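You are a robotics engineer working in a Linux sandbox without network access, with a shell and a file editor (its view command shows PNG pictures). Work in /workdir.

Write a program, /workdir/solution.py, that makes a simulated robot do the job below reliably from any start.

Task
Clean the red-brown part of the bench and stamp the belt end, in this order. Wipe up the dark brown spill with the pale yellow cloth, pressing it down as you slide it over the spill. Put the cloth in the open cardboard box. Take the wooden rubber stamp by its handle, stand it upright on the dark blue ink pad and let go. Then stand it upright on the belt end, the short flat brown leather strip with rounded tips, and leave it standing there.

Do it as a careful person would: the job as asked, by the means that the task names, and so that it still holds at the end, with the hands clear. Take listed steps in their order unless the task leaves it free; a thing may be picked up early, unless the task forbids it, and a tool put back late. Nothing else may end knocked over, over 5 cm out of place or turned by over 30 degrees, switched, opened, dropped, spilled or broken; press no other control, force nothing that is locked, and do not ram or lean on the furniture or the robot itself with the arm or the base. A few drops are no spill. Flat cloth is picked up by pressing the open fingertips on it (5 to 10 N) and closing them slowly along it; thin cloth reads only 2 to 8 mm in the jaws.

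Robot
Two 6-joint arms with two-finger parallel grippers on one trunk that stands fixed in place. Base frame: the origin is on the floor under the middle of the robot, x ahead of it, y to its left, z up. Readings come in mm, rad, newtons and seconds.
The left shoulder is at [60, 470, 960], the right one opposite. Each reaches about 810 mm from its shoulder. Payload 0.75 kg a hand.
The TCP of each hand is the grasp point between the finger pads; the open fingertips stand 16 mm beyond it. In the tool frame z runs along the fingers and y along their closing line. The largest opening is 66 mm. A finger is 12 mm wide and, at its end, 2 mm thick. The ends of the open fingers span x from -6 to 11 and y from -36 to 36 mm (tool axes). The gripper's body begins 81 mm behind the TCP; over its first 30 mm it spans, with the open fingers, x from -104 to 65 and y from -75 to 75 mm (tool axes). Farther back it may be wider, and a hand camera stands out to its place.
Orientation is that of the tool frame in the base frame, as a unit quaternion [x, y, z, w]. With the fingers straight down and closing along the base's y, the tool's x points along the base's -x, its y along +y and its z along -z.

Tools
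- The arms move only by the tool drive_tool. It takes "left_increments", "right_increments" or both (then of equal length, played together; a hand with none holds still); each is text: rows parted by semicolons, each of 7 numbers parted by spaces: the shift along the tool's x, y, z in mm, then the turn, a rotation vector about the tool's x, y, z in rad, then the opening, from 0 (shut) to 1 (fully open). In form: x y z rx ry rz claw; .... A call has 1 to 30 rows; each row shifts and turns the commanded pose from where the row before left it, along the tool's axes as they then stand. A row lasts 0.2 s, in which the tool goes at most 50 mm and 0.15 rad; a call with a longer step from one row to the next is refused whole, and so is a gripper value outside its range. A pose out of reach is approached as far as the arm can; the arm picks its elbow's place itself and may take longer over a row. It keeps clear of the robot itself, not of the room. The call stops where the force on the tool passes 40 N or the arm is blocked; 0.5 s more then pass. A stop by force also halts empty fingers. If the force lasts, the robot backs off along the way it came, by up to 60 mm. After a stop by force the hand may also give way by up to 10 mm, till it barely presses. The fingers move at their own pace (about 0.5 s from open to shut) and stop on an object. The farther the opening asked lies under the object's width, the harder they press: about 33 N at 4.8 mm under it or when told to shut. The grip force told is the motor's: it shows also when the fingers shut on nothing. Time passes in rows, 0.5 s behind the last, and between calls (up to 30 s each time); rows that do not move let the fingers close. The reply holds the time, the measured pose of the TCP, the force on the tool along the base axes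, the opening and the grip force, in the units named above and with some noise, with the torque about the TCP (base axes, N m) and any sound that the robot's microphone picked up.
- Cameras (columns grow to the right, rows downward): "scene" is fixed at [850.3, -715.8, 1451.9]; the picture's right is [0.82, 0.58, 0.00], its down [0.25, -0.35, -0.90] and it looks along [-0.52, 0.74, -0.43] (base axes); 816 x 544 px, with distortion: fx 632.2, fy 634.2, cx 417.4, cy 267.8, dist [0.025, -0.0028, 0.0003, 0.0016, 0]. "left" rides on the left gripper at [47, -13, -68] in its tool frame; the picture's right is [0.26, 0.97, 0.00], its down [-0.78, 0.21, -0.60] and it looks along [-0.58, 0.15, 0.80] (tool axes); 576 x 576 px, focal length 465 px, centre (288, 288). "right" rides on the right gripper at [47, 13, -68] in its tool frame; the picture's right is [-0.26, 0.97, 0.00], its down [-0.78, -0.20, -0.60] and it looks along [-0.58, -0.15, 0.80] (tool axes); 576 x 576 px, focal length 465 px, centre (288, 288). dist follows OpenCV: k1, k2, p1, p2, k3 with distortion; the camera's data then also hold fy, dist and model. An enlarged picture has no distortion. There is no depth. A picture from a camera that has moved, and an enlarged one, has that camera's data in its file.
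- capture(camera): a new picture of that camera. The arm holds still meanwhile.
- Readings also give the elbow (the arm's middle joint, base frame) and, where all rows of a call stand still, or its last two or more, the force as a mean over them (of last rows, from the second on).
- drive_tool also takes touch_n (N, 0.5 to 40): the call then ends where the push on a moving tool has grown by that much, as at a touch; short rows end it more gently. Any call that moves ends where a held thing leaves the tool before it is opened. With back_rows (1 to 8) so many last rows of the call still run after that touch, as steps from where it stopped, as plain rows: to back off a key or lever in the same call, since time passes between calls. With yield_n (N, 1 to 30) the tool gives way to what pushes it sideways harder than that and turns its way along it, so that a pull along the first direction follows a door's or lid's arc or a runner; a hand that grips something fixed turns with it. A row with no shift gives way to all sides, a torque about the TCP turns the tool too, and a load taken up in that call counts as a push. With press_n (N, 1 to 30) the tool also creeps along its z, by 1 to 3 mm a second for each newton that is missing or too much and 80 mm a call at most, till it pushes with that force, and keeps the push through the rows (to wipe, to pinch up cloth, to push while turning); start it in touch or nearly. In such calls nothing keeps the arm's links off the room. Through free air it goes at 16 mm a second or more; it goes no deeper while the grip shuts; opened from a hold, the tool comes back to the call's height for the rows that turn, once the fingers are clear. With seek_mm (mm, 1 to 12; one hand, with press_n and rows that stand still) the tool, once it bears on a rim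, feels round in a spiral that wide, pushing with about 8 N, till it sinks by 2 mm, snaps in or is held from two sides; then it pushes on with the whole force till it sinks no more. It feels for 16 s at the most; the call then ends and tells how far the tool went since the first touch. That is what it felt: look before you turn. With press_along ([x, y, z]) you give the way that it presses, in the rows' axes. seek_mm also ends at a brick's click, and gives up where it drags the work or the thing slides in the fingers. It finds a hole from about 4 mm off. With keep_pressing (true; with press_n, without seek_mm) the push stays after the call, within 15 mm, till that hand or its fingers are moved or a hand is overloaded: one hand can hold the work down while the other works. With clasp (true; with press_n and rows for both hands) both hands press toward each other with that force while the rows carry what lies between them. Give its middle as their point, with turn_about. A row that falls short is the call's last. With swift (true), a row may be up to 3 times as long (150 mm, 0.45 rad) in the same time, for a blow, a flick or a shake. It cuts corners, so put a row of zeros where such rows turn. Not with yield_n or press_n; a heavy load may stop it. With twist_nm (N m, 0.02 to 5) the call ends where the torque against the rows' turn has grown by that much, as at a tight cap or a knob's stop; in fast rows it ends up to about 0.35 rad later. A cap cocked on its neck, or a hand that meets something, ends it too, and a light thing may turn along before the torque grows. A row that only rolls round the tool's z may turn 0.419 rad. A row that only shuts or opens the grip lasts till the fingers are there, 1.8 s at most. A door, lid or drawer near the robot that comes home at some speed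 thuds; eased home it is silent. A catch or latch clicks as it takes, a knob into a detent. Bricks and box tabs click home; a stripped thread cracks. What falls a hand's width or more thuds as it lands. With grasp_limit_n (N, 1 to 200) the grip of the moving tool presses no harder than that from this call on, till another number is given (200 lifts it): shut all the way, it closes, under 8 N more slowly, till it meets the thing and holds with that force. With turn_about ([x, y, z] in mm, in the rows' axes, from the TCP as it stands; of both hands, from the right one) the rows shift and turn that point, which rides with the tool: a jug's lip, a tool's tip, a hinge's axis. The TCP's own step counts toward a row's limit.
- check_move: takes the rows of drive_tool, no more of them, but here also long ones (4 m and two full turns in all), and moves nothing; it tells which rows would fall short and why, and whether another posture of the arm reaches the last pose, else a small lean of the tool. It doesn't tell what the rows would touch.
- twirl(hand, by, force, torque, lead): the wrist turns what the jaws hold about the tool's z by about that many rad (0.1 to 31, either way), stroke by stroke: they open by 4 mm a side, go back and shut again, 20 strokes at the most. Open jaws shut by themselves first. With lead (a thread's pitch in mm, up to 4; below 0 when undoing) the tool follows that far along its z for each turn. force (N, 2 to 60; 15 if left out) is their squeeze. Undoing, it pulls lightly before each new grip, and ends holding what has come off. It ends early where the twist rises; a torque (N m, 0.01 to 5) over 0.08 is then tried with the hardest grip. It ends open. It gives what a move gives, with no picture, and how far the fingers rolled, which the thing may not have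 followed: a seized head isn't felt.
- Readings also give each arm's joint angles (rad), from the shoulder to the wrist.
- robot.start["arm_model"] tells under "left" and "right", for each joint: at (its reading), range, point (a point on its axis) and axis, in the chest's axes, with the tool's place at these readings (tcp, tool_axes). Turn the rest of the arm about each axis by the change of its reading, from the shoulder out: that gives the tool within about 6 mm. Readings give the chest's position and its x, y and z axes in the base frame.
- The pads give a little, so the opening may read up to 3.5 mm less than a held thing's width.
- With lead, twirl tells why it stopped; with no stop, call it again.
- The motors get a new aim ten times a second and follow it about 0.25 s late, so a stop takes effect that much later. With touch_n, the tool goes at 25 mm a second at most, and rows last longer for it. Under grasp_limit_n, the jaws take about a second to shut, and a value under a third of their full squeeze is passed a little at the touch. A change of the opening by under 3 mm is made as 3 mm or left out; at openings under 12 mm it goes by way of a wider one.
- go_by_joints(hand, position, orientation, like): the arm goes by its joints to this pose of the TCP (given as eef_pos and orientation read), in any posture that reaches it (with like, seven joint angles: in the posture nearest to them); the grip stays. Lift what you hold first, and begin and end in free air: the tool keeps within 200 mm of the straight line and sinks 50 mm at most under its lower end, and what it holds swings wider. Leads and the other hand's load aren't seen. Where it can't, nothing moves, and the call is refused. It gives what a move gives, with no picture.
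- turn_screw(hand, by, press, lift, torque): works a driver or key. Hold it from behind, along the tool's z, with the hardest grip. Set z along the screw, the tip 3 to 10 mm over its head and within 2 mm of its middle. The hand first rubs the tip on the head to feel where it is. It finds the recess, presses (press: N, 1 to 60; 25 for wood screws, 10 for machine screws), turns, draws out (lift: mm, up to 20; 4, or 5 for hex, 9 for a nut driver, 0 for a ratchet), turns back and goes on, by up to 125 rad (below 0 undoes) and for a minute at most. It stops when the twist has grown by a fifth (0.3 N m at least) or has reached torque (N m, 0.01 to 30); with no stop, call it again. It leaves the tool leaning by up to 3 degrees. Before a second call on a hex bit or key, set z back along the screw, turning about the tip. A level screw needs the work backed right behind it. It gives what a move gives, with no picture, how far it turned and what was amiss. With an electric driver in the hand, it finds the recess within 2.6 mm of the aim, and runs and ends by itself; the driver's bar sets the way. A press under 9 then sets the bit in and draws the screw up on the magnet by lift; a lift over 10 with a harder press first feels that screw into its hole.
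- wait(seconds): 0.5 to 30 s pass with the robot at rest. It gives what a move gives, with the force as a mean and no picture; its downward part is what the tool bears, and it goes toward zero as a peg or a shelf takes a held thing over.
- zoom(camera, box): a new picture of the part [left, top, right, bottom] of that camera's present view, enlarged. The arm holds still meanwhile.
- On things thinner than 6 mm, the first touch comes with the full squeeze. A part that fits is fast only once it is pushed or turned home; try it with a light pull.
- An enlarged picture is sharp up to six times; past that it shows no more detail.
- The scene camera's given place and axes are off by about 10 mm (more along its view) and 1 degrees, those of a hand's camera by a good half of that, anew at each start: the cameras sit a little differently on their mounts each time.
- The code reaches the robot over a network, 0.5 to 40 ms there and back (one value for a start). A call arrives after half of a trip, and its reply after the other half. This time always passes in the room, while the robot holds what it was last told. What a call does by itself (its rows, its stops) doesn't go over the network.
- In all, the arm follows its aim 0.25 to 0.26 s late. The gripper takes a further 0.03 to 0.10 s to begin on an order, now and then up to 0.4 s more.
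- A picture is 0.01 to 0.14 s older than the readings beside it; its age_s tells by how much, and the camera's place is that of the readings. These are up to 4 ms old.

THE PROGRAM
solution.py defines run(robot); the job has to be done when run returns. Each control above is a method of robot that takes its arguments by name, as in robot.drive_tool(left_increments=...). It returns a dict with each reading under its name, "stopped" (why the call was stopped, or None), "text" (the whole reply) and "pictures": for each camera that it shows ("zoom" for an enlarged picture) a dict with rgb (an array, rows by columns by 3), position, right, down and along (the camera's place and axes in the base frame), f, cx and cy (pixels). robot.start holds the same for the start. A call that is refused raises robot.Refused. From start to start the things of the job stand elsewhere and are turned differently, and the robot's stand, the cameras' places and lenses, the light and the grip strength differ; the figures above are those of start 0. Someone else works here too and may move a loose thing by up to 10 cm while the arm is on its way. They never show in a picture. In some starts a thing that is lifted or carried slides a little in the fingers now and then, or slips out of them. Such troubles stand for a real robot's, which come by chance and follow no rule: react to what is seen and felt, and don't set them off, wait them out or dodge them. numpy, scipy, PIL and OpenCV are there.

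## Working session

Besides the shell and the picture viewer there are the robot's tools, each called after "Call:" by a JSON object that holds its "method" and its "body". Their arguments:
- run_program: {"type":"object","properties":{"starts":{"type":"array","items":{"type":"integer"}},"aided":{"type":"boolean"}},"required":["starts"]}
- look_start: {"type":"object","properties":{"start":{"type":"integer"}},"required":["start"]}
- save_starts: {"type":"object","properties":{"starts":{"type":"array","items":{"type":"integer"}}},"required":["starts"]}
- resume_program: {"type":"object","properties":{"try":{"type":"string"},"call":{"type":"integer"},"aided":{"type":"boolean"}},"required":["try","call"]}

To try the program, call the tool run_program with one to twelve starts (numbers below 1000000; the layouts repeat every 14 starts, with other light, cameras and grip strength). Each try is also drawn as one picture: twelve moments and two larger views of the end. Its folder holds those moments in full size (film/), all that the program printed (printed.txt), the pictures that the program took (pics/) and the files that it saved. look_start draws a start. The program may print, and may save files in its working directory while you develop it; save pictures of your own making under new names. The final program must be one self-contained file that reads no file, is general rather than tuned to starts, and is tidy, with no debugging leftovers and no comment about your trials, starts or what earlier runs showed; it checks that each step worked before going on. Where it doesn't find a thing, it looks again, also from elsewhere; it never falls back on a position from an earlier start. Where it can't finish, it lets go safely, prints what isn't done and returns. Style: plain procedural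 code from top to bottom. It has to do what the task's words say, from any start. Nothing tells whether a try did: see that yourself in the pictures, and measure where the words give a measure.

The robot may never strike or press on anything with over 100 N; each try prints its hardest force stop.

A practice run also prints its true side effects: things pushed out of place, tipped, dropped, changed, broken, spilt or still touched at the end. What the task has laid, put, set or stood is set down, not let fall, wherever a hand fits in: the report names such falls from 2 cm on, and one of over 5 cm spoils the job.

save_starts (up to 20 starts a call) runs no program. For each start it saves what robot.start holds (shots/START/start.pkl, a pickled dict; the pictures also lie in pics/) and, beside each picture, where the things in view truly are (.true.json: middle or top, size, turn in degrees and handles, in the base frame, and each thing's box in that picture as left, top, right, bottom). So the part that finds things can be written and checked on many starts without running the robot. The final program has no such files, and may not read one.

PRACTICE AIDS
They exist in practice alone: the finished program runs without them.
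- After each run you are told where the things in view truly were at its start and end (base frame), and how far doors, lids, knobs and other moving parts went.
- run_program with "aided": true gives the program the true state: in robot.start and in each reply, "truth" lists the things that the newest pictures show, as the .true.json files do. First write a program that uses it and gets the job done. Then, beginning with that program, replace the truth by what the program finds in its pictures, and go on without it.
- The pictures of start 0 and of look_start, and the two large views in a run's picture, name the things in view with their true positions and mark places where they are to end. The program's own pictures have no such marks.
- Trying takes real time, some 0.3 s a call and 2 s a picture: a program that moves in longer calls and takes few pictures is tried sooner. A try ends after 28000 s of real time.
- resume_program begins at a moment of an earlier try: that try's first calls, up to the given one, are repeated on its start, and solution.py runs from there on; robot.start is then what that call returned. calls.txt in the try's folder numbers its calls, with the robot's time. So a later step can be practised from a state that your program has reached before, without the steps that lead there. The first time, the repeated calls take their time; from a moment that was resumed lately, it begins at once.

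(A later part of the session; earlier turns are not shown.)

View /workdir/dev/a.jpg

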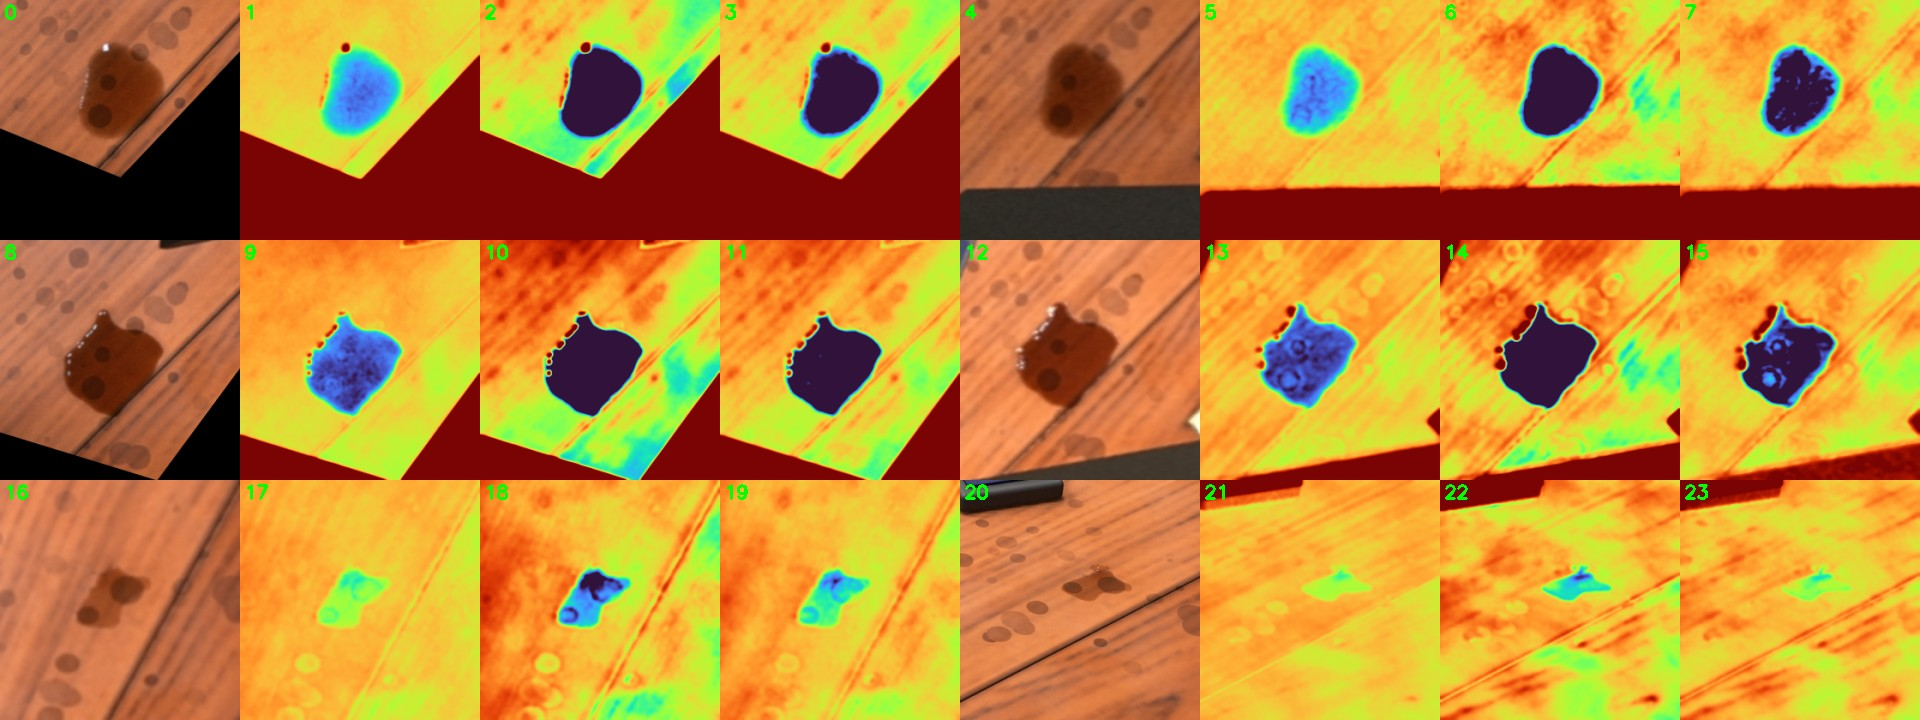

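```bash
cd /workdir/dev
cat p3_see.py
```

```text
# ---------------------------------------------------------------- finding the things

def plate(length, width, z, rounding=1.0):
    """Points round a level rectangle with rounded corners."""
    angles = np.radians(np.add.outer([0, 90, 180, 270], np.linspace(0, 90, 5)))
    centres = np.array([[1, 1], [-1, 1], [-1, -1], [1, -1]]) * [length / 2 - rounding, width / 2 - rounding]
    points = (centres[:, None] + rounding * np.dstack([np.cos(angles), np.sin(angles)])).reshape(-1, 2)
    return np.c_[points, np.full(len(points), z)]


def turned_piece(*profile):
    return np.vstack([plate(2 * radius, 2 * radius, z, radius) for z, radius in profile])


WOOD, WOOD_HUE = np.array([1.0, 0.575, 0.37]), 18.0
GRID = 2                                    # the size of a cell of the map
SEARCH = 40                                 # pixels to both sides of an outline in which it is looked for

# Each thing's size, its colour, the face by which it is searched for, and the convex parts that it is fitted by.
SHAPES = {
    "box": SimpleNamespace(size=(200, 140, 70), colour="tan", score=0.45, face=plate(198, 138, 70), parts=[plate(198, 138, 70)]),
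    "pad": SimpleNamespace(size=(90, 60, 14), colour="blue", score=0.5, face=plate(78.5, 48.5, 13),
                           parts=[plate(78.5, 48.5, 13)]),
    "belt": SimpleNamespace(size=(160, 38, 4), colour="smooth", score=0.38, face=plate(160, 38, 4, 13.5),
                            parts=[plate(160, 38, 4, 13.5)]),
    "stamp": SimpleNamespace(size=(62, 30, 78), colour="tan", score=0.42, face=plate(62, 30, 19), parts=[
        np.vstack([plate(62, 30, 4, 2), plate(62, 30, 19, 2)]), turned_piece((19, 8), (34, 6.5)),
        turned_piece((34, 6.5), (50, 8)), turned_piece((50, 8), (62, 14), (72, 13), (78, 4))]),
}


def ramp(value, low, high):
    return np.clip((value - low) / (high - low), 0, 1).astype(np.float32)


def describe(view, wood):
    """Adds maps of edges and colours to the view, after balancing its colours by that of the wood."""
    rgb = np.minimum(cv2.GaussianBlur(view.rgb * np.float32(WOOD * wood[0] / wood), (0, 0), 1.0), 255)
    red, green, blue = rgb.transpose(2, 0, 1)
    chroma = rgb.max(axis=2) - rgb.min(axis=2)
    hue = np.degrees(np.arctan2(1.732 * (green - blue), 2 * red - green - blue)) - WOOD_HUE
    wooden = (np.abs(hue) < 5) & (chroma > 45)
    wood_red = np.median(red[wooden]) if wooden.sum() > 2000 else wood[0]
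    greenness = np.log((green + 5) / (red + 5) / WOOD[1])
    channels = np.dstack([np.log(rgb + 20), np.clip(hue, -15, 30) * ramp(chroma, 10, 40) / 25])
    slope = (cv2.Sobel(channels, -1, 1, 0) + 1j * cv2.Sobel(channels, -1, 0, 1)) / 8
    view.edges = np.complex64((slope ** 2).sum(axis=2) / ((np.abs(slope) ** 2).sum(axis=2) + 0.03 ** 2))
    grain = np.hypot(cv2.GaussianBlur(view.edges.real, (0, 0), 2), cv2.GaussianBlur(view.edges.imag, (0, 0), 2))
    view.colours = {
        "wood": ramp(np.abs(hue), 8, 5) * ramp(chroma, 15, 30),
        "smooth": ramp(grain, 0.15, 0.04) * ramp(np.abs(hue), 9, 5) * ramp(chroma, 20, 35),
        "tan": ramp(hue, 3, 8) * ramp(hue, 32, 24) * ramp(chroma, 15, 30),
        "blue": ramp(blue / (red + 5), 1.0, 1.3) * ramp(blue, 20, 35),
        "yellow": ramp(hue, 14, 19) * ramp(hue, 65, 55) * ramp(greenness, 0.32, 0.4) * ramp(red / wood_red, 0.3, 0.5),
        "spill": ramp(greenness, -0.25, -0.42) * ramp(np.abs(hue), 14, 10)}
    black = (red < 0.42 * wood_red) & (chroma < 0.2 * wood_red) & (view.colours["blue"] < 0.3)
    _, labels = cv2.connectedComponents(cv2.morphologyEx(black.astype(np.uint8), cv2.MORPH_OPEN, disc(21)))
    fingers = np.isin(labels, labels[:, [0, -1]]) & (labels > 0)
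    view.clear = 1 - cv2.dilate(fingers.astype(np.float32), disc(9))
    return view


def merged(views, layers, z):
    """The mean of the views' layers on the level plane at z, and how many views see each place."""
    stacks = [np.float32(np.dstack([*maps, view.clear]) * view.clear[..., None]) for view, maps in zip(views, layers)]
    total = sum(from_above(view, stack, z, 1.0) for view, stack in zip(views, stacks))
    total = cv2.blur(total, (3, 3))[::GRID, ::GRID]
    return total[..., :-1] / np.maximum(total[..., -1:], 1), total[..., -1]


def level_edges(view):
    """The view's edges with their directions as they run on a level plane."""
    rows, columns = np.indices(view.edges.shape)
    across = np.exp(0.5j * np.angle(view.edges))
    lines = np.dstack([across.real, across.imag, -across.real * columns - across.imag * rows])
    normals = lines @ view.lens @ view.axes.T
    return np.abs(view.edges) * np.exp(2j * np.arctan2(normals[..., 1], normals[..., 0]))


def round_hull(pixels, points, step):
    """Evenly spaced points round the convex hull of the pixels, and the outward directions there."""
    order = cv2.convexHull(pixels.astype(np.float32), returnPoints=False)[:, 0]
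    order = np.r_[order, order[0]]
    sides = np.diff(pixels[order], axis=0) @ [1, 1j]
    ends = np.r_[0, np.cumsum(np.linalg.norm(np.diff(points[order], axis=0), axis=1))]
    stops = np.arange(step / 2, ends[-1], step)
    between = np.array([np.interp(stops, ends, coordinate) for coordinate in points[order].T]).T
    return between, (-1j * sides / np.abs(sides))[np.searchsorted(ends, stops) - 1], pixels[order].astype(np.float32)


def balanced(outward):
    """Weights by which the short sides of an outline count as much as the long ones."""
    weights = 1 / (np.outer(outward, outward.conj()).real ** 8).sum(axis=1)
    return weights / weights.sum()


def likely_poses(rig, views, shape, z):
    """The poses on the bench at which the shape's face best matches the views' edges and colour."""
    layers = [(edges.real, edges.imag, view.colours[shape.colour]) for view in views for edges in [level_edges(view)]]
    maps = cv2.GaussianBlur(merged(views, layers, z + shape.face[0, 2])[0], (0, 0), 0.7)
    half = int(np.hypot(*shape.size[:2]) / 4) + 3
    points, outward, hull = round_hull(shape.face[:, :2] / 2, shape.face[:, :2] / 2, 0.5)
    weights = balanced(outward)
    best, best_yaw = np.full(maps.shape[:2], -9.0), np.zeros(maps.shape[:2])
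    for yaw in np.arange(0, np.pi, 2.5 / half):
        rotation, edges = turn(UP * yaw)[:2, :2], weights * (outward * np.exp(1j * yaw)) ** 2
        kernels = np.zeros((3, 2 * half + 1, 2 * half + 1), np.float32)
        for kernel, part in zip(kernels, (edges.real, edges.imag)):
            np.add.at(kernel, tuple(np.round(points @ rotation.T + half).astype(int).T[::-1]), part)
        cv2.fillConvexPoly(kernels[2], np.round(hull @ rotation.T + half).astype(np.int32), 0.3 / cv2.contourArea(hull))
        match = sum(cv2.filter2D(maps[..., k], -1, kernels[k], borderType=cv2.BORDER_CONSTANT) for k in range(3))
        best_yaw[match > best], best = yaw, np.maximum(match, best)
    best[rig.inland < -shape.size[1] / 2] = -9.0
    poses = []
    for _ in range(5):
        row, column = np.unravel_index(best.argmax(), best.shape)
        poses.append(standing([*MAP_CORNER + [GRID * column, GRID * row], z], best_yaw[row, column]))
        cv2.circle(best, (int(column), int(row)), 6, -9.0, -1)
    return poses


def sample(layer, pixels):
    """The layer's values at pixels that are given as complex numbers."""
    return cv2.remap(layer, np.float32(pixels.real), np.float32(pixels.imag), cv2.INTER_LINEAR)


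def evidence(view, shape, place, axes):
    """The points of the shape's outline that the view shows, their outward directions and weights, and how
    much the picture looks like that outline at each pixel's step along these directions."""
    parts = [place + part @ axes.T for part in shape.parts]
    if ((np.vstack(parts) - view.place) @ view.axes[:, 2]).min() < 20:
        return None
    hulls = [round_hull(project(view, part), part, sum(shape.size[:2]) / 50) for part in parts]
    points, outward = (np.concatenate(column) for column in list(zip(*hulls))[:2])
    pixels = project(view, points)
    outer = np.array([all(cv2.pointPolygonTest(hull, pixel, True) < 0.5 for _, _, hull in hulls)
                      for pixel in pixels.tolist()])
    points, outward = points[outer], outward[outer]
    lines = (pixels[outer] @ [1, 1j])[:, None] + outward[:, None] * np.arange(-SEARCH - 3, SEARCH + 4)
    edges = sample(view.edges.real, lines) + 1j * sample(view.edges.imag, lines)
    colour, clear = sample(view.colours[shape.colour], lines), sample(view.clear, lines)[:, 3:-3]
    match = clear * (0.7 * (edges / outward[:, None] ** 2).real[:, 3:-3] + 0.3 * (colour[:, :-6] - colour[:, 6:]))
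    shown = clear[:, SEARCH] > 0.9
    return (points[shown], outward[shown], balanced(outward)[shown], match[shown]) if shown.sum() > 5 else None


def share(views, colour, points):
    """How much of that colour the views show at the points."""
    seen = [(sample(view.colours[colour], pixels), sample(view.clear, pixels))
            for view in views for pixels in [(project(view, points) @ [1, 1j])[:, None]]]
    return sum((value * clear).sum() for value, clear in seen) / max(sum(clear.sum() for _, clear in seen), 1)


def fit(views, shape, place, axes, spread):
    """Shifts and turns the shape, by about the spread, till its outline lies best on the views."""
    chance = np.random.default_rng(0)
    for scale in (1, 0.6, 0.35, 0.2, 0.1, 0.05):
        changes = chance.normal(size=(600, 6)) * spread * scale
        changes[0] = 0
        scores, seen = np.zeros(len(changes)), [0.0]
        middle = place + axes[:, 2] * shape.size[2] / 2
        for view, found in [(view, evidence(view, shape, place, axes)) for view in views]:
            if found:
                points, outward, weights, match = found
                moves = [*np.eye(3), *(np.cross(axis, points - middle) for axis in np.eye(3))]
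                slopes = [(project(view, points + 0.01 * move) - project(view, points)) @ [1, 1j] for move in moves]
                shifts = changes @ (slopes / outward).real / 0.01
                match = gaussian_filter1d(match, 0.3 + min(0.25 * shifts.std(), 8), axis=1)
                steps = np.clip(np.round(shifts).astype(int) + SEARCH, 0, 2 * SEARCH)
                scores += match[np.arange(len(points)), steps] @ weights
                seen.append(weights.sum())
        change = changes[np.argsort(-scores, kind="stable")[:6]].mean(axis=0) if sum(seen) else np.zeros(6)
        place, axes = middle + change[:3] + turn(change[3:]) @ (place - middle), turn(change[3:]) @ axes
    inside = np.vstack([shape.face * [part, part, 1] for part in (0.3, 0.5, 0.7)])
    colour = share(views, shape.colour, place + inside @ axes.T)
    score = scores.max() / max(sum(seen), 0.5) * min(1.0, colour / 0.5)
    return SimpleNamespace(place=place, axes=axes, score=score, seen=max(seen), colour=colour)


def map_worktop(rig, views):
    """Notes for each place on the map how far inside the red-brown part of the bench it lies."""
    wood = colour_map(views, "wood", rig.bench)[0] > 0.7
    hull = cv2.convexHull(cv2.findNonZero(biggest_patch(wood, 9)))
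    top = cv2.fillConvexPoly(np.zeros(wood.shape, np.uint8), hull, 1)
    rig.inland = GRID * (cv2.distanceTransform(top, cv2.DIST_L2, 3) - cv2.distanceTransform(1 - top, cv2.DIST_L2, 3))


def colour_map(views, colour, z):
    maps, seen = merged(views, [[view.colours[colour]] for view in views], z)
    return maps[..., 0], seen


def biggest_patch(mask, narrowest):
    """The mask's biggest patch, without what is narrower than so many cells."""
    mask = cv2.morphologyEx(cv2.morphologyEx(np.uint8(mask), cv2.MORPH_CLOSE, disc(3)), cv2.MORPH_OPEN, disc(narrowest))
    count, labels, stats, _ = cv2.connectedComponentsWithStats(mask)
    return np.uint8(labels == 1 + stats[1:, cv2.CC_STAT_AREA].argmax()) if count > 1 else mask


def places_of(rig, mask):
    cells = np.argwhere(mask)[:, ::-1]
    return np.c_[MAP_CORNER + GRID * cells, np.full(len(cells), rig.bench)]


def standing(place, yaw):
    return np.array(place, float), turn(UP * yaw)


def without(views, rig, names):
    """The views with those things' pictures marked as hidden."""
    views = [SimpleNamespace(**{**vars(view), "clear": view.clear.copy()}) for view in views]
    for name in set(names) & set(rig.things):
        thing, shape = rig.things[name], SHAPES[name]
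        for part in shape.parts if name == "stamp" else [np.vstack([shape.face, shape.face * [1, 1, 0]])]:
            points = thing.place + part @ thing.axes.T
            for view in views:
                if ((points - view.place) @ view.axes[:, 2]).min() > 20:
                    hull = cv2.convexHull(np.int32(project(view, points)))
                    cv2.polylines(cv2.fillConvexPoly(view.clear, hull, 0), [hull], True, 0, 5)
    return views


def find_patch(rig, views, name):
    """The cloth or the spill: its middle and the places that it covers, or None."""
    colour, narrowest, least_area = {"cloth": ("yellow", 9, 1000), "spill": ("spill", 5, 200)}[name]
    amount, _ = colour_map(without(views, rig, ["box", "stamp"]), colour, rig.bench)
    places = places_of(rig, biggest_patch((amount > 0.5) & (rig.inland > 0), narrowest))
    return SimpleNamespace(place=places.mean(axis=0), places=places) if len(places) * GRID ** 2 > least_area else None


def is_good(name, found):
    return found.score > SHAPES[name].score and found.seen > 0.55


def refit(rig, views, name, place, axes):
    """The thing as the views show it near that pose, or None."""
    shape = SHAPES[name]
    views = views if name == "stamp" else without(views, rig, ["stamp"])
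    found = fit(views, shape, place, axes, np.array([2.5, 2.5, 0, 0, 0, 4 / shape.size[0]]))
    return found if is_good(name, found) else None


def search(rig, views, name):
    """The thing, wherever on the bench the views show it, or None."""
    if name not in SHAPES:
        return find_patch(rig, views, name)
    found = []
    for level in [0, 13] if name == "stamp" else [0]:
        found += [refit(rig, views, name, *pose) for pose in likely_poses(rig, views, SHAPES[name], rig.bench + level)]
    return max(filter(None, found), key=lambda thing: thing.score * thing.seen, default=None)
```

```bash
cd /workdir/dev && ls -la && cat p1_arm.py
```

```text
total 347188
drwxr-xr-x 3 agent agent      4096 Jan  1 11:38 .
drwxr-xr-x 8 agent agent      4096 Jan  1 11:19 ..
-rw-r--r-- 1 agent agent    236549 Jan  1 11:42 a.jpg
-rw-r--r-- 1 agent agent   1133774 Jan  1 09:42 a.png
-rw-r--r-- 1 agent agent    405308 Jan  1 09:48 b.jpg
-rw-r--r-- 1 agent agent      4406 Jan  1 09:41 ba.py
-rw-r--r-- 1 agent agent      3836 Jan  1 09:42 ba_003_start0.pkl
-rw-r--r-- 1 agent agent      3836 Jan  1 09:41 ba_003_start1.pkl
-rw-r--r-- 1 agent agent      2029 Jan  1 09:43 base.py
-rwxr-xr-x 1 agent agent       175 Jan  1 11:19 build.sh
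drwxr-xr-x 2 agent agent      4096 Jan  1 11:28 cache
-rw-r--r-- 1 agent agent 350726025 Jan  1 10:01 cal.pkl
-rw-r--r-- 1 agent agent      2431 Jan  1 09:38 exp1.py
-rw-r--r-- 1 agent agent      2290 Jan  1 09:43 exp2.py
-rw-r--r-- 1 agent agent      1946 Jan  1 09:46 exp3.py
-rw-r--r-- 1 agent agent      1581 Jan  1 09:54 exp4.py
-rw-r--r-- 1 agent agent      1673 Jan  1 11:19 exp5.py
-rw-r--r-- 1 agent agent       965 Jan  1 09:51 kin.py
-rw-r--r-- 1 agent agent       808 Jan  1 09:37 logwrap.py
-rw-r--r-- 1 agent agent       583 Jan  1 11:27 mkcal.py
-rw-r--r-- 1 agent agent      3942 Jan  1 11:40 o1.txt
-rw-r--r-- 1 agent agent      4058 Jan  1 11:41 o2.txt
-rw-r--r-- 1 agent agent      1445 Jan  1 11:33 off.py
-rw-r--r-- 1 agent agent    536690 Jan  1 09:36 ov0.jpg
-rw-r--r-- 1 agent agent    543074 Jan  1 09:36 ov12.jpg
-rw-r--r-- 1 agent agent    560556 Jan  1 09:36 ov16.jpg
-rw-r--r-- 1 agent agent    546148 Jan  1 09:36 ov4.jpg
-rw-r--r-- 1 agent agent    550103 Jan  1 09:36 ov8.jpg
-rw-r--r-- 1 agent agent      7611 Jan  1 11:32 p1_arm.py
-rw-r--r-- 1 agent agent      7125 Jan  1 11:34 p2_cam.py
-rw-r--r-- 1 agent agent     14163 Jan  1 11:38 p3_see.py
-rw-r--r-- 1 agent agent      2536 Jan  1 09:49 par.py
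-rw-r--r-- 1 agent agent      3836 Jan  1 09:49 par_003_start0.pkl
-rw-r--r-- 1 agent agent      3836 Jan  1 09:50 par_003_start1.pkl
-rw-r--r-- 1 agent agent      1070 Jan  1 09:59 pv.py
-rw-r--r-- 1 agent agent       857 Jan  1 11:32 t1.py
-rw-r--r-- 1 agent agent      1375 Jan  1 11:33 t2.py
-rw-r--r-- 1 agent agent       888 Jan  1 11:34 t3.py
-rw-r--r-- 1 agent agent      1006 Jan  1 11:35 t4.py
-rw-r--r-- 1 agent agent      1761 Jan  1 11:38 t5.py
-rw-r--r-- 1 agent agent       543 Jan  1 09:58 tipfit.py
-rw-r--r-- 1 agent agent       724 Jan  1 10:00 tipfit2.py
-rw-r--r-- 1 agent agent      1396 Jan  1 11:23 tipfit3.py
-rw-r--r-- 1 agent agent       951 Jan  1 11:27 tipfit4.py
-rw-r--r-- 1 agent agent      7721 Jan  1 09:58 tips.pkl
-rw-r--r-- 1 agent agent     47792 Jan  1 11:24 tips3.pkl
-rw-r--r-- 1 agent agent      6804 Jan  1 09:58 tmp2.py
-rw-r--r-- 1 agent agent      2994 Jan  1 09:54 tmpk.py
-rw-r--r-- 1 agent agent      1070 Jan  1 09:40 util.py
-rw-r--r-- 1 agent agent       156 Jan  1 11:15 v1.py
-rw-r--r-- 1 agent agent       498 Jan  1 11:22 v2.py
-rw-r--r-- 1 agent agent       189 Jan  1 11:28 v3.py
-rw-r--r-- 1 agent agent       773 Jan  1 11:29 v4.py
"""Wipe up the spill, put the cloth in the box, ink the stamp and stand it on the belt end.

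The left arm does the job. It first looks the bench over, and the wood grain and its own fingertips
in those pictures tell it the errors of its joints, of its camera's mount and of the bench's height.
All poses below are in the base frame with these errors taken out; lengths are in mm, angles in rad.
"""
from types import SimpleNamespace

import cv2
import numpy as np
from scipy.ndimage import gaussian_filter1d
from scipy.optimize import least_squares
from scipy.spatial.distance import cdist
from scipy.spatial.transform import Rotation

UP = np.array([0.0, 0.0, 1.0])

# The arm.
JOINTS = [0, 1, 3, 4, 5, 6]                 # the six of the seven readings that move
OPENING = 66.0
TIP = 16.0                                  # from the TCP to the fingertips
HAND = 200.0                                # from the wrist to the TCP
STRETCH = 592.0                             # the most that is asked from the shoulder to the wrist
ELBOW_BENT = 0.3                            # the elbow joint stays above this
SAG = np.array([0.0, -0.020, -0.004, 0.0, -0.003, 0.0])           # a joint's aim less its angle
FRICTION = np.array([0.003, 0.017, 0.007, 0.004, 0.004, 0.003])   # how far a joint trails its aim


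class GiveUp(Exception):
    """A step can't be finished."""


def turn(vector):
    return cv2.Rodrigues(np.asarray(vector, float))[0]


def turn_between(a, b):
    """The rotation vector, in base axes, that turns the axes a into the axes b."""
    return Rotation.from_matrix(b @ a.T).as_rotvec()


def heading(angle):
    return np.array([np.cos(angle), np.sin(angle), 0.0])


def wrap(angle, period):
    return (angle + period / 2) % period - period / 2


# ---------------------------------------------------------------- the arm

def make_rig(robot):
    """All that the program knows about the robot and the bench."""
    model, chest = robot.start["arm_model"]["left"], np.array(robot.start["chest position"])
    axes = np.array(model["axis"])[JOINTS]
    points = np.array(model["point"])[JOINTS] + chest
    rig = SimpleNamespace(
        robot=robot, reading=robot.start, claw=1.0, trail=np.zeros(6), offsets=np.zeros(6),
        home=np.array(model["at"])[JOINTS], limits=np.array(model["range"])[JOINTS],
        axes=axes / np.linalg.norm(axes, axis=1, keepdims=True), points=points, shoulder=points[1],
        home_tcp=np.array(model["tcp"]) + chest,
        home_axes=Rotation.from_matrix(np.array(model["tool_axes"]).T).as_matrix(),
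        bench=BENCH_GUESS, fingers=None, things={})
    place, axes = camera_of(robot.start["pictures"]["left"])
    tcp, tool = forward(rig, read_joints(rig))[:2]
    rig.mount = rig.given_mount = (tool.T @ (place - tcp), tool.T @ axes)
    return rig


def forward(rig, joints):
    """The TCP, the tool's axes and the Jacobian at these joint angles."""
    rotation, shift, axes, points = np.eye(3), np.zeros(3), [], []
    for axis, point, angle in zip(rig.axes, rig.points, joints - rig.home):
        axes.append(rotation @ axis)
        points.append(rotation @ point + shift)
        step = turn(axis * angle)
        shift = shift + rotation @ (point - step @ point)
        rotation = rotation @ step
    tcp, axes = rotation @ rig.home_tcp + shift, np.array(axes)
    return tcp, rotation @ rig.home_axes, np.vstack([np.cross(axes, tcp - np.array(points)).T, axes.T])


def inverse(rig, tcp, tool, joints):
    """The joint angles near the given ones that reach the pose, or come nearest to it."""
    joints = np.array(joints, float)
    for _ in range(40):
        at, axes, jacobian = forward(rig, joints)
        step = np.linalg.lstsq(jacobian, np.r_[tcp - at, turn_between(axes, tool)], rcond=None)[0]
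        joints += step * min(1.0, 0.3 / (np.abs(step).max() + 1e-12))
        joints[2] = max(joints[2], ELBOW_BENT)
        if np.abs(step).max() < 1e-5:
            break
    return joints


def read_joints(rig):
    """The motors' angles, from the pose reading, which has more digits than theirs."""
    reading = rig.reading
    tool = Rotation.from_quat(reading["left_orientation"]).as_matrix()
    return inverse(rig, np.array(reading["left_eef_pos"]), tool, np.array(reading["left_joint angles"])[JOINTS])


def hand_pose(rig):
    return forward(rig, read_joints(rig) + rig.offsets)[:2]


def bearing(rig, point):
    return np.arctan2(point[1] - rig.shoulder[1], point[0] - rig.shoulder[0])


def tool_axes(rig, point, lean=0.0, roll=0.0):
    """Fingers down at the point, leaning away from the shoulder and rolled about themselves."""
    return turn(UP * bearing(rig, point)) @ turn([0, np.pi - lean, 0]) @ turn([0, 0, roll])


def in_reach(rig, tcp, tool):
    return np.linalg.norm(tcp - HAND * tool[:, 2] - rig.shoulder) <= STRETCH


def least_lean(rig, tcp):
    for lean in np.radians(np.arange(0, 80)):
        if in_reach(rig, tcp, tool_axes(rig, tcp, lean)):
            return lean
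    raise GiveUp("a place is out of reach")


def drive(rig, rows, **options):
    """Plays rows of shift, turn and opening; returns why they were stopped, or None."""
    for first in range(0, len(rows), 30):
        text = "; ".join(" ".join(f"{value:.5f}" for value in row) for row in rows[first:first + 30])
        rig.reading = rig.robot.drive_tool(left_increments=text, **options)
        rig.claw = rows[first:first + 30][-1][6]
        if rig.reading["stopped"]:
            return rig.reading["stopped"]
    return None


def follow(rig, poses, step=30.0, **options):
    """Moves straight from pose to pose, aiming each joint ahead by as much as it trails."""
    start = joints = read_joints(rig)
    trail = rig.trail.copy()
    aims = [forward(rig, joints + SAG + trail)[:2]]
    at, axes = hand_pose(rig)
    for tcp, tool in poses:
        rotation = turn_between(axes, tool)
        count = int(np.ceil(max(np.linalg.norm(tcp - at) / step, np.linalg.norm(rotation) / 0.1, 1e-3)))
        for part in np.arange(1, count + 1) / count:
            ahead = inverse(rig, at + part * (tcp - at), turn(part * rotation) @ axes,
                            joints + rig.offsets) - rig.offsets
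            friction = FRICTION * [1, np.linalg.norm((at + part * (tcp - at) - rig.shoulder)[:2]) / 440, 1, 1, 1, 1]
            trail = np.clip(trail + 12 * (ahead - joints), -friction, friction)
            joints = ahead
            aims.append(forward(rig, joints + SAG + trail)[:2])
        at, axes = tcp, tool
    rows = []
    for (a, a_axes), (b, b_axes) in zip(aims, aims[1:]):
        shift, rotation = a_axes.T @ (b - a), a_axes.T @ turn_between(a_axes, b_axes)
        count = int(max(np.linalg.norm(shift) / 48, np.linalg.norm(rotation) / 0.14)) + 1
        for k in range(count):
            rows.append([*turn(-rotation * k / count) @ shift / count, *rotation / count, rig.claw])
    stopped = drive(rig, rows, **options)
    reached = read_joints(rig)
    short = np.where(np.abs(reached - start) < 0.002, joints - reached, 0.0)
    rig.trail = np.clip(trail + (0 if stopped else short), -friction, friction)
    return stopped


def move(rig, tcp, tool, within=3.0, step=30.0):
    """Moves through free air and corrects until the hand is that near; returns whether it is."""
    for _ in range(6):
        stopped = follow(rig, [(tcp, tool)], step)
        at, axes = hand_pose(rig)
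        if np.linalg.norm(tcp - at) <= within and np.linalg.norm(turn_between(axes, tool)) < 0.012 * within:
            return True
        if stopped:
            return False
        step = min(step, 8.0)
    return False
```

```bash
cd /workdir/dev && cat p2_cam.py
```

```text
# ---------------------------------------------------------------- pictures and calibration

BENCH_GUESS = 885.0
MAP_CORNER, MAP_SIZE = np.array([180.0, -280.0]), np.array([760.0, 860.0])   # what the arm can reach
TIP_CORNERS = np.array([[8.0, -33.2, TIP], [-1.7, -33.2, TIP], [8.0, 33.2, TIP], [-1.7, 33.2, TIP]])


def camera_of(picture):
    axes = np.array([picture["right"], picture["down"], picture["along"]], float).T
    return np.array(picture["position"], float), Rotation.from_matrix(axes).as_matrix()


def make_view(picture, place, axes):
    lens = np.array([[picture["f"], 0, picture["cx"] - 0.5], [0, picture["f"], picture["cy"] - 0.5], [0, 0, 1]])
    rgb = np.ascontiguousarray(picture["rgb"][:, :, :3])
    return SimpleNamespace(rgb=rgb, lens=lens, place=place, axes=axes, clear=np.ones(rgb.shape[:2], np.uint8))


def project(view, points):
    pixels = (points - view.place) @ view.axes @ view.lens.T
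    return pixels[..., :2] / np.maximum(pixels[..., 2:], 1e-6)


def cast(view, pixels, z):
    """Where the rays through the pixels meet the level plane at z."""
    rays = np.c_[pixels, np.ones(len(pixels))] @ np.linalg.inv(view.lens).T @ view.axes.T
    return view.place + rays * ((z - view.place[2]) / rays[:, 2:])


def from_above(view, image, z, scale, corner=MAP_CORNER, size=MAP_SIZE):
    """The image laid on the level plane at z, at scale mm a pixel; columns run along x, rows along y."""
    x, y, height = view.place
    to_pixels = view.lens @ view.axes.T @ [[scale, 0, corner[0] - x], [0, scale, corner[1] - y], [0, 0, z - height]]
    columns, rows = (size / scale).astype(int)
    laid = cv2.warpPerspective(image, to_pixels, (columns, rows), flags=cv2.INTER_LINEAR | cv2.WARP_INVERSE_MAP)
    laid[np.add.outer(to_pixels[2, 1] * np.arange(rows), to_pixels[2, 0] * np.arange(columns)) + to_pixels[2, 2] <= 0] = 0
    return laid


def disc(diameter):
    return cv2.getStructuringElement(cv2.MORPH_ELLIPSE, (int(diameter) | 1, int(diameter) | 1))


def find_grain(rig, view):
    """Marks the features of the red-brown wood in the view."""
    scale = 0.8
    rgb = from_above(view, view.rgb, rig.bench, scale).astype(np.float32) + 1
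    wood = ((rgb[..., 0] > 60) & (rgb[..., 1] < 0.72 * rgb[..., 0])).astype(np.uint8)
    wood = cv2.erode(cv2.morphologyEx(wood, cv2.MORPH_CLOSE, disc(7)), disc(11))
    grey = np.log(rgb[..., 0] + rgb[..., 1])
    grey = 128 + 600 * (cv2.GaussianBlur(grey, (0, 0), 0.8) - cv2.GaussianBlur(grey, (0, 0), 8))
    sift = cv2.SIFT_create(contrastThreshold=0.03, edgeThreshold=12)
    keys, view.marks = sift.detectAndCompute(np.clip(grey, 0, 255).astype(np.uint8), wood)
    view.spots = np.array([key.pt for key in keys]).reshape(-1, 2) * scale + MAP_CORNER
    view.pixels = project(view, np.c_[view.spots, np.full(len(keys), rig.bench)])


def match_grain(a, b):
    """The pixels of both views that show the same spots of the bench, or None."""
    if min(len(a.spots), len(b.spots)) < 20:
        return None
    near = (cdist(a.spots, b.spots) < 90).astype(np.uint8)
    found = cv2.BFMatcher().knnMatch(a.marks, b.marks, k=2, mask=near)
    pairs = np.array([(m[0].queryIdx, m[0].trainIdx) for m in found
                      if len(m) == 2 and m[0].distance < 0.8 * m[1].distance])
    if len(pairs) < 20:
        return None
    _, agree = cv2.findHomography(a.spots[pairs[:, 0]], b.spots[pairs[:, 1]], cv2.RANSAC, 1.0)
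    if agree is None or agree.sum() < 20:
        return None
    pairs = pairs[agree[:, 0] > 0]
    pairs = pairs[::len(pairs) // 80 + 1]
    return a.pixels[pairs[:, 0]], b.pixels[pairs[:, 1]]


def find_fingers(views):
    """The open fingers' mask and the four corners of their tips; the fingers are dark in every view."""
    bright = cv2.GaussianBlur(np.max([view.rgb[..., 0] for view in views], axis=0), (0, 0), 0.7)
    level = (np.percentile(bright, 8) + np.percentile(bright, 60)) / 2
    dark = cv2.morphologyEx((bright < level).astype(np.uint8), cv2.MORPH_OPEN, disc(3))
    _, labels = cv2.connectedComponents(dark)
    mask, corners = np.zeros_like(dark), []
    for column, ways in ((2, [(1, -0.8), (1, 0.27)]), (-3, [(-0.45, -1), (-1, -0.15)])):
        along_edge = labels[:, column][labels[:, column] > 0]
        if not len(along_edge):
            raise GiveUp("the fingers don't show in the hand's camera")
        finger = (labels == np.bincount(along_edge).argmax()).astype(np.uint8)
        outline = max(cv2.findContours(finger, cv2.RETR_EXTERNAL, cv2.CHAIN_APPROX_NONE)[0], key=len)[:, 0]
        cv2.fillPoly(mask, [outline], 1)
        for way in np.array(ways):
            out = outline @ way / np.linalg.norm(way)
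            corners.append(outline[out > out.max() - 0.7].mean(axis=0))
            outline = outline[np.linalg.norm(outline - corners[-1], axis=1) < 90]
    return mask, np.array(corners)


def calibrate(rig, views):
    """Fits the joints' offsets, the camera's mount and the bench's height to the hand's views."""
    for view in views:
        find_grain(rig, view)
    matches = [(a, b, match_grain(a, b)) for i, a in enumerate(views) for b in views[:i]]
    matches = [(a, b, *pixels) for a, b, pixels in matches if pixels]
    if len(matches) < len(views):
        raise GiveUp("the bench's grain can't be followed from picture to picture")
    rig.fingers, corners = find_fingers(views)
    (mount_place, mount_axes), bench = rig.mount, rig.bench
    spread = np.r_[np.radians([0.01, 0.4, 0.5, 2, 2, 3]), 8, 8, 8, np.radians([0.5, 0.5, 0.5]), 30]

    def misfit(errors, tolerance):
        change = errors * spread
        rig.offsets, rig.bench = change[:6], bench + change[12]
        rig.mount = (mount_place + change[6:9], turn(change[9:12]) @ mount_axes)
        for view in views:
            view.place, view.axes = hand_camera(rig, view.joints)
        in_tool = SimpleNamespace(lens=views[0].lens, place=rig.mount[0], axes=rig.mount[1])
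        grain = np.vstack([project(b, cast(a, in_a, rig.bench)) - in_b for a, b, in_a, in_b in matches])
        grain /= (1 + (grain / tolerance) ** 2) ** 0.4
        return np.r_[errors, (project(in_tool, TIP_CORNERS) - corners).ravel() / 0.7, grain.ravel() / 1.5]

    errors = np.zeros(13)
    for tolerance in (100.0, 1.0):
        errors = least_squares(misfit, errors, args=(tolerance,), max_nfev=12).x
    left_over = np.abs(misfit(errors, 1.0))
    if np.median(left_over[21:]) > 0.5 or left_over[13:21].max() > 10:
        raise GiveUp("the hand's pictures don't fit together")
    rig.wood = np.median([a.rgb[row, column] for a, _, in_a, _ in matches for column, row in in_a.astype(int)], axis=0)
    rig.dbg = (errors * spread, misfit(errors, 1.0), corners, len(matches))


def hand_camera(rig, joints):
    tcp, tool = forward(rig, joints + rig.offsets)[:2]
    return tcp + tool @ rig.mount[0], tool @ rig.mount[1]


def hand_view(rig, picture):
    place, axes = camera_of(picture)
    tool = axes @ rig.given_mount[1].T
    joints = inverse(rig, place - tool @ rig.given_mount[0], tool, read_joints(rig))
    view = make_view(picture, *hand_camera(rig, joints))
    view.joints = joints
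    return view
```

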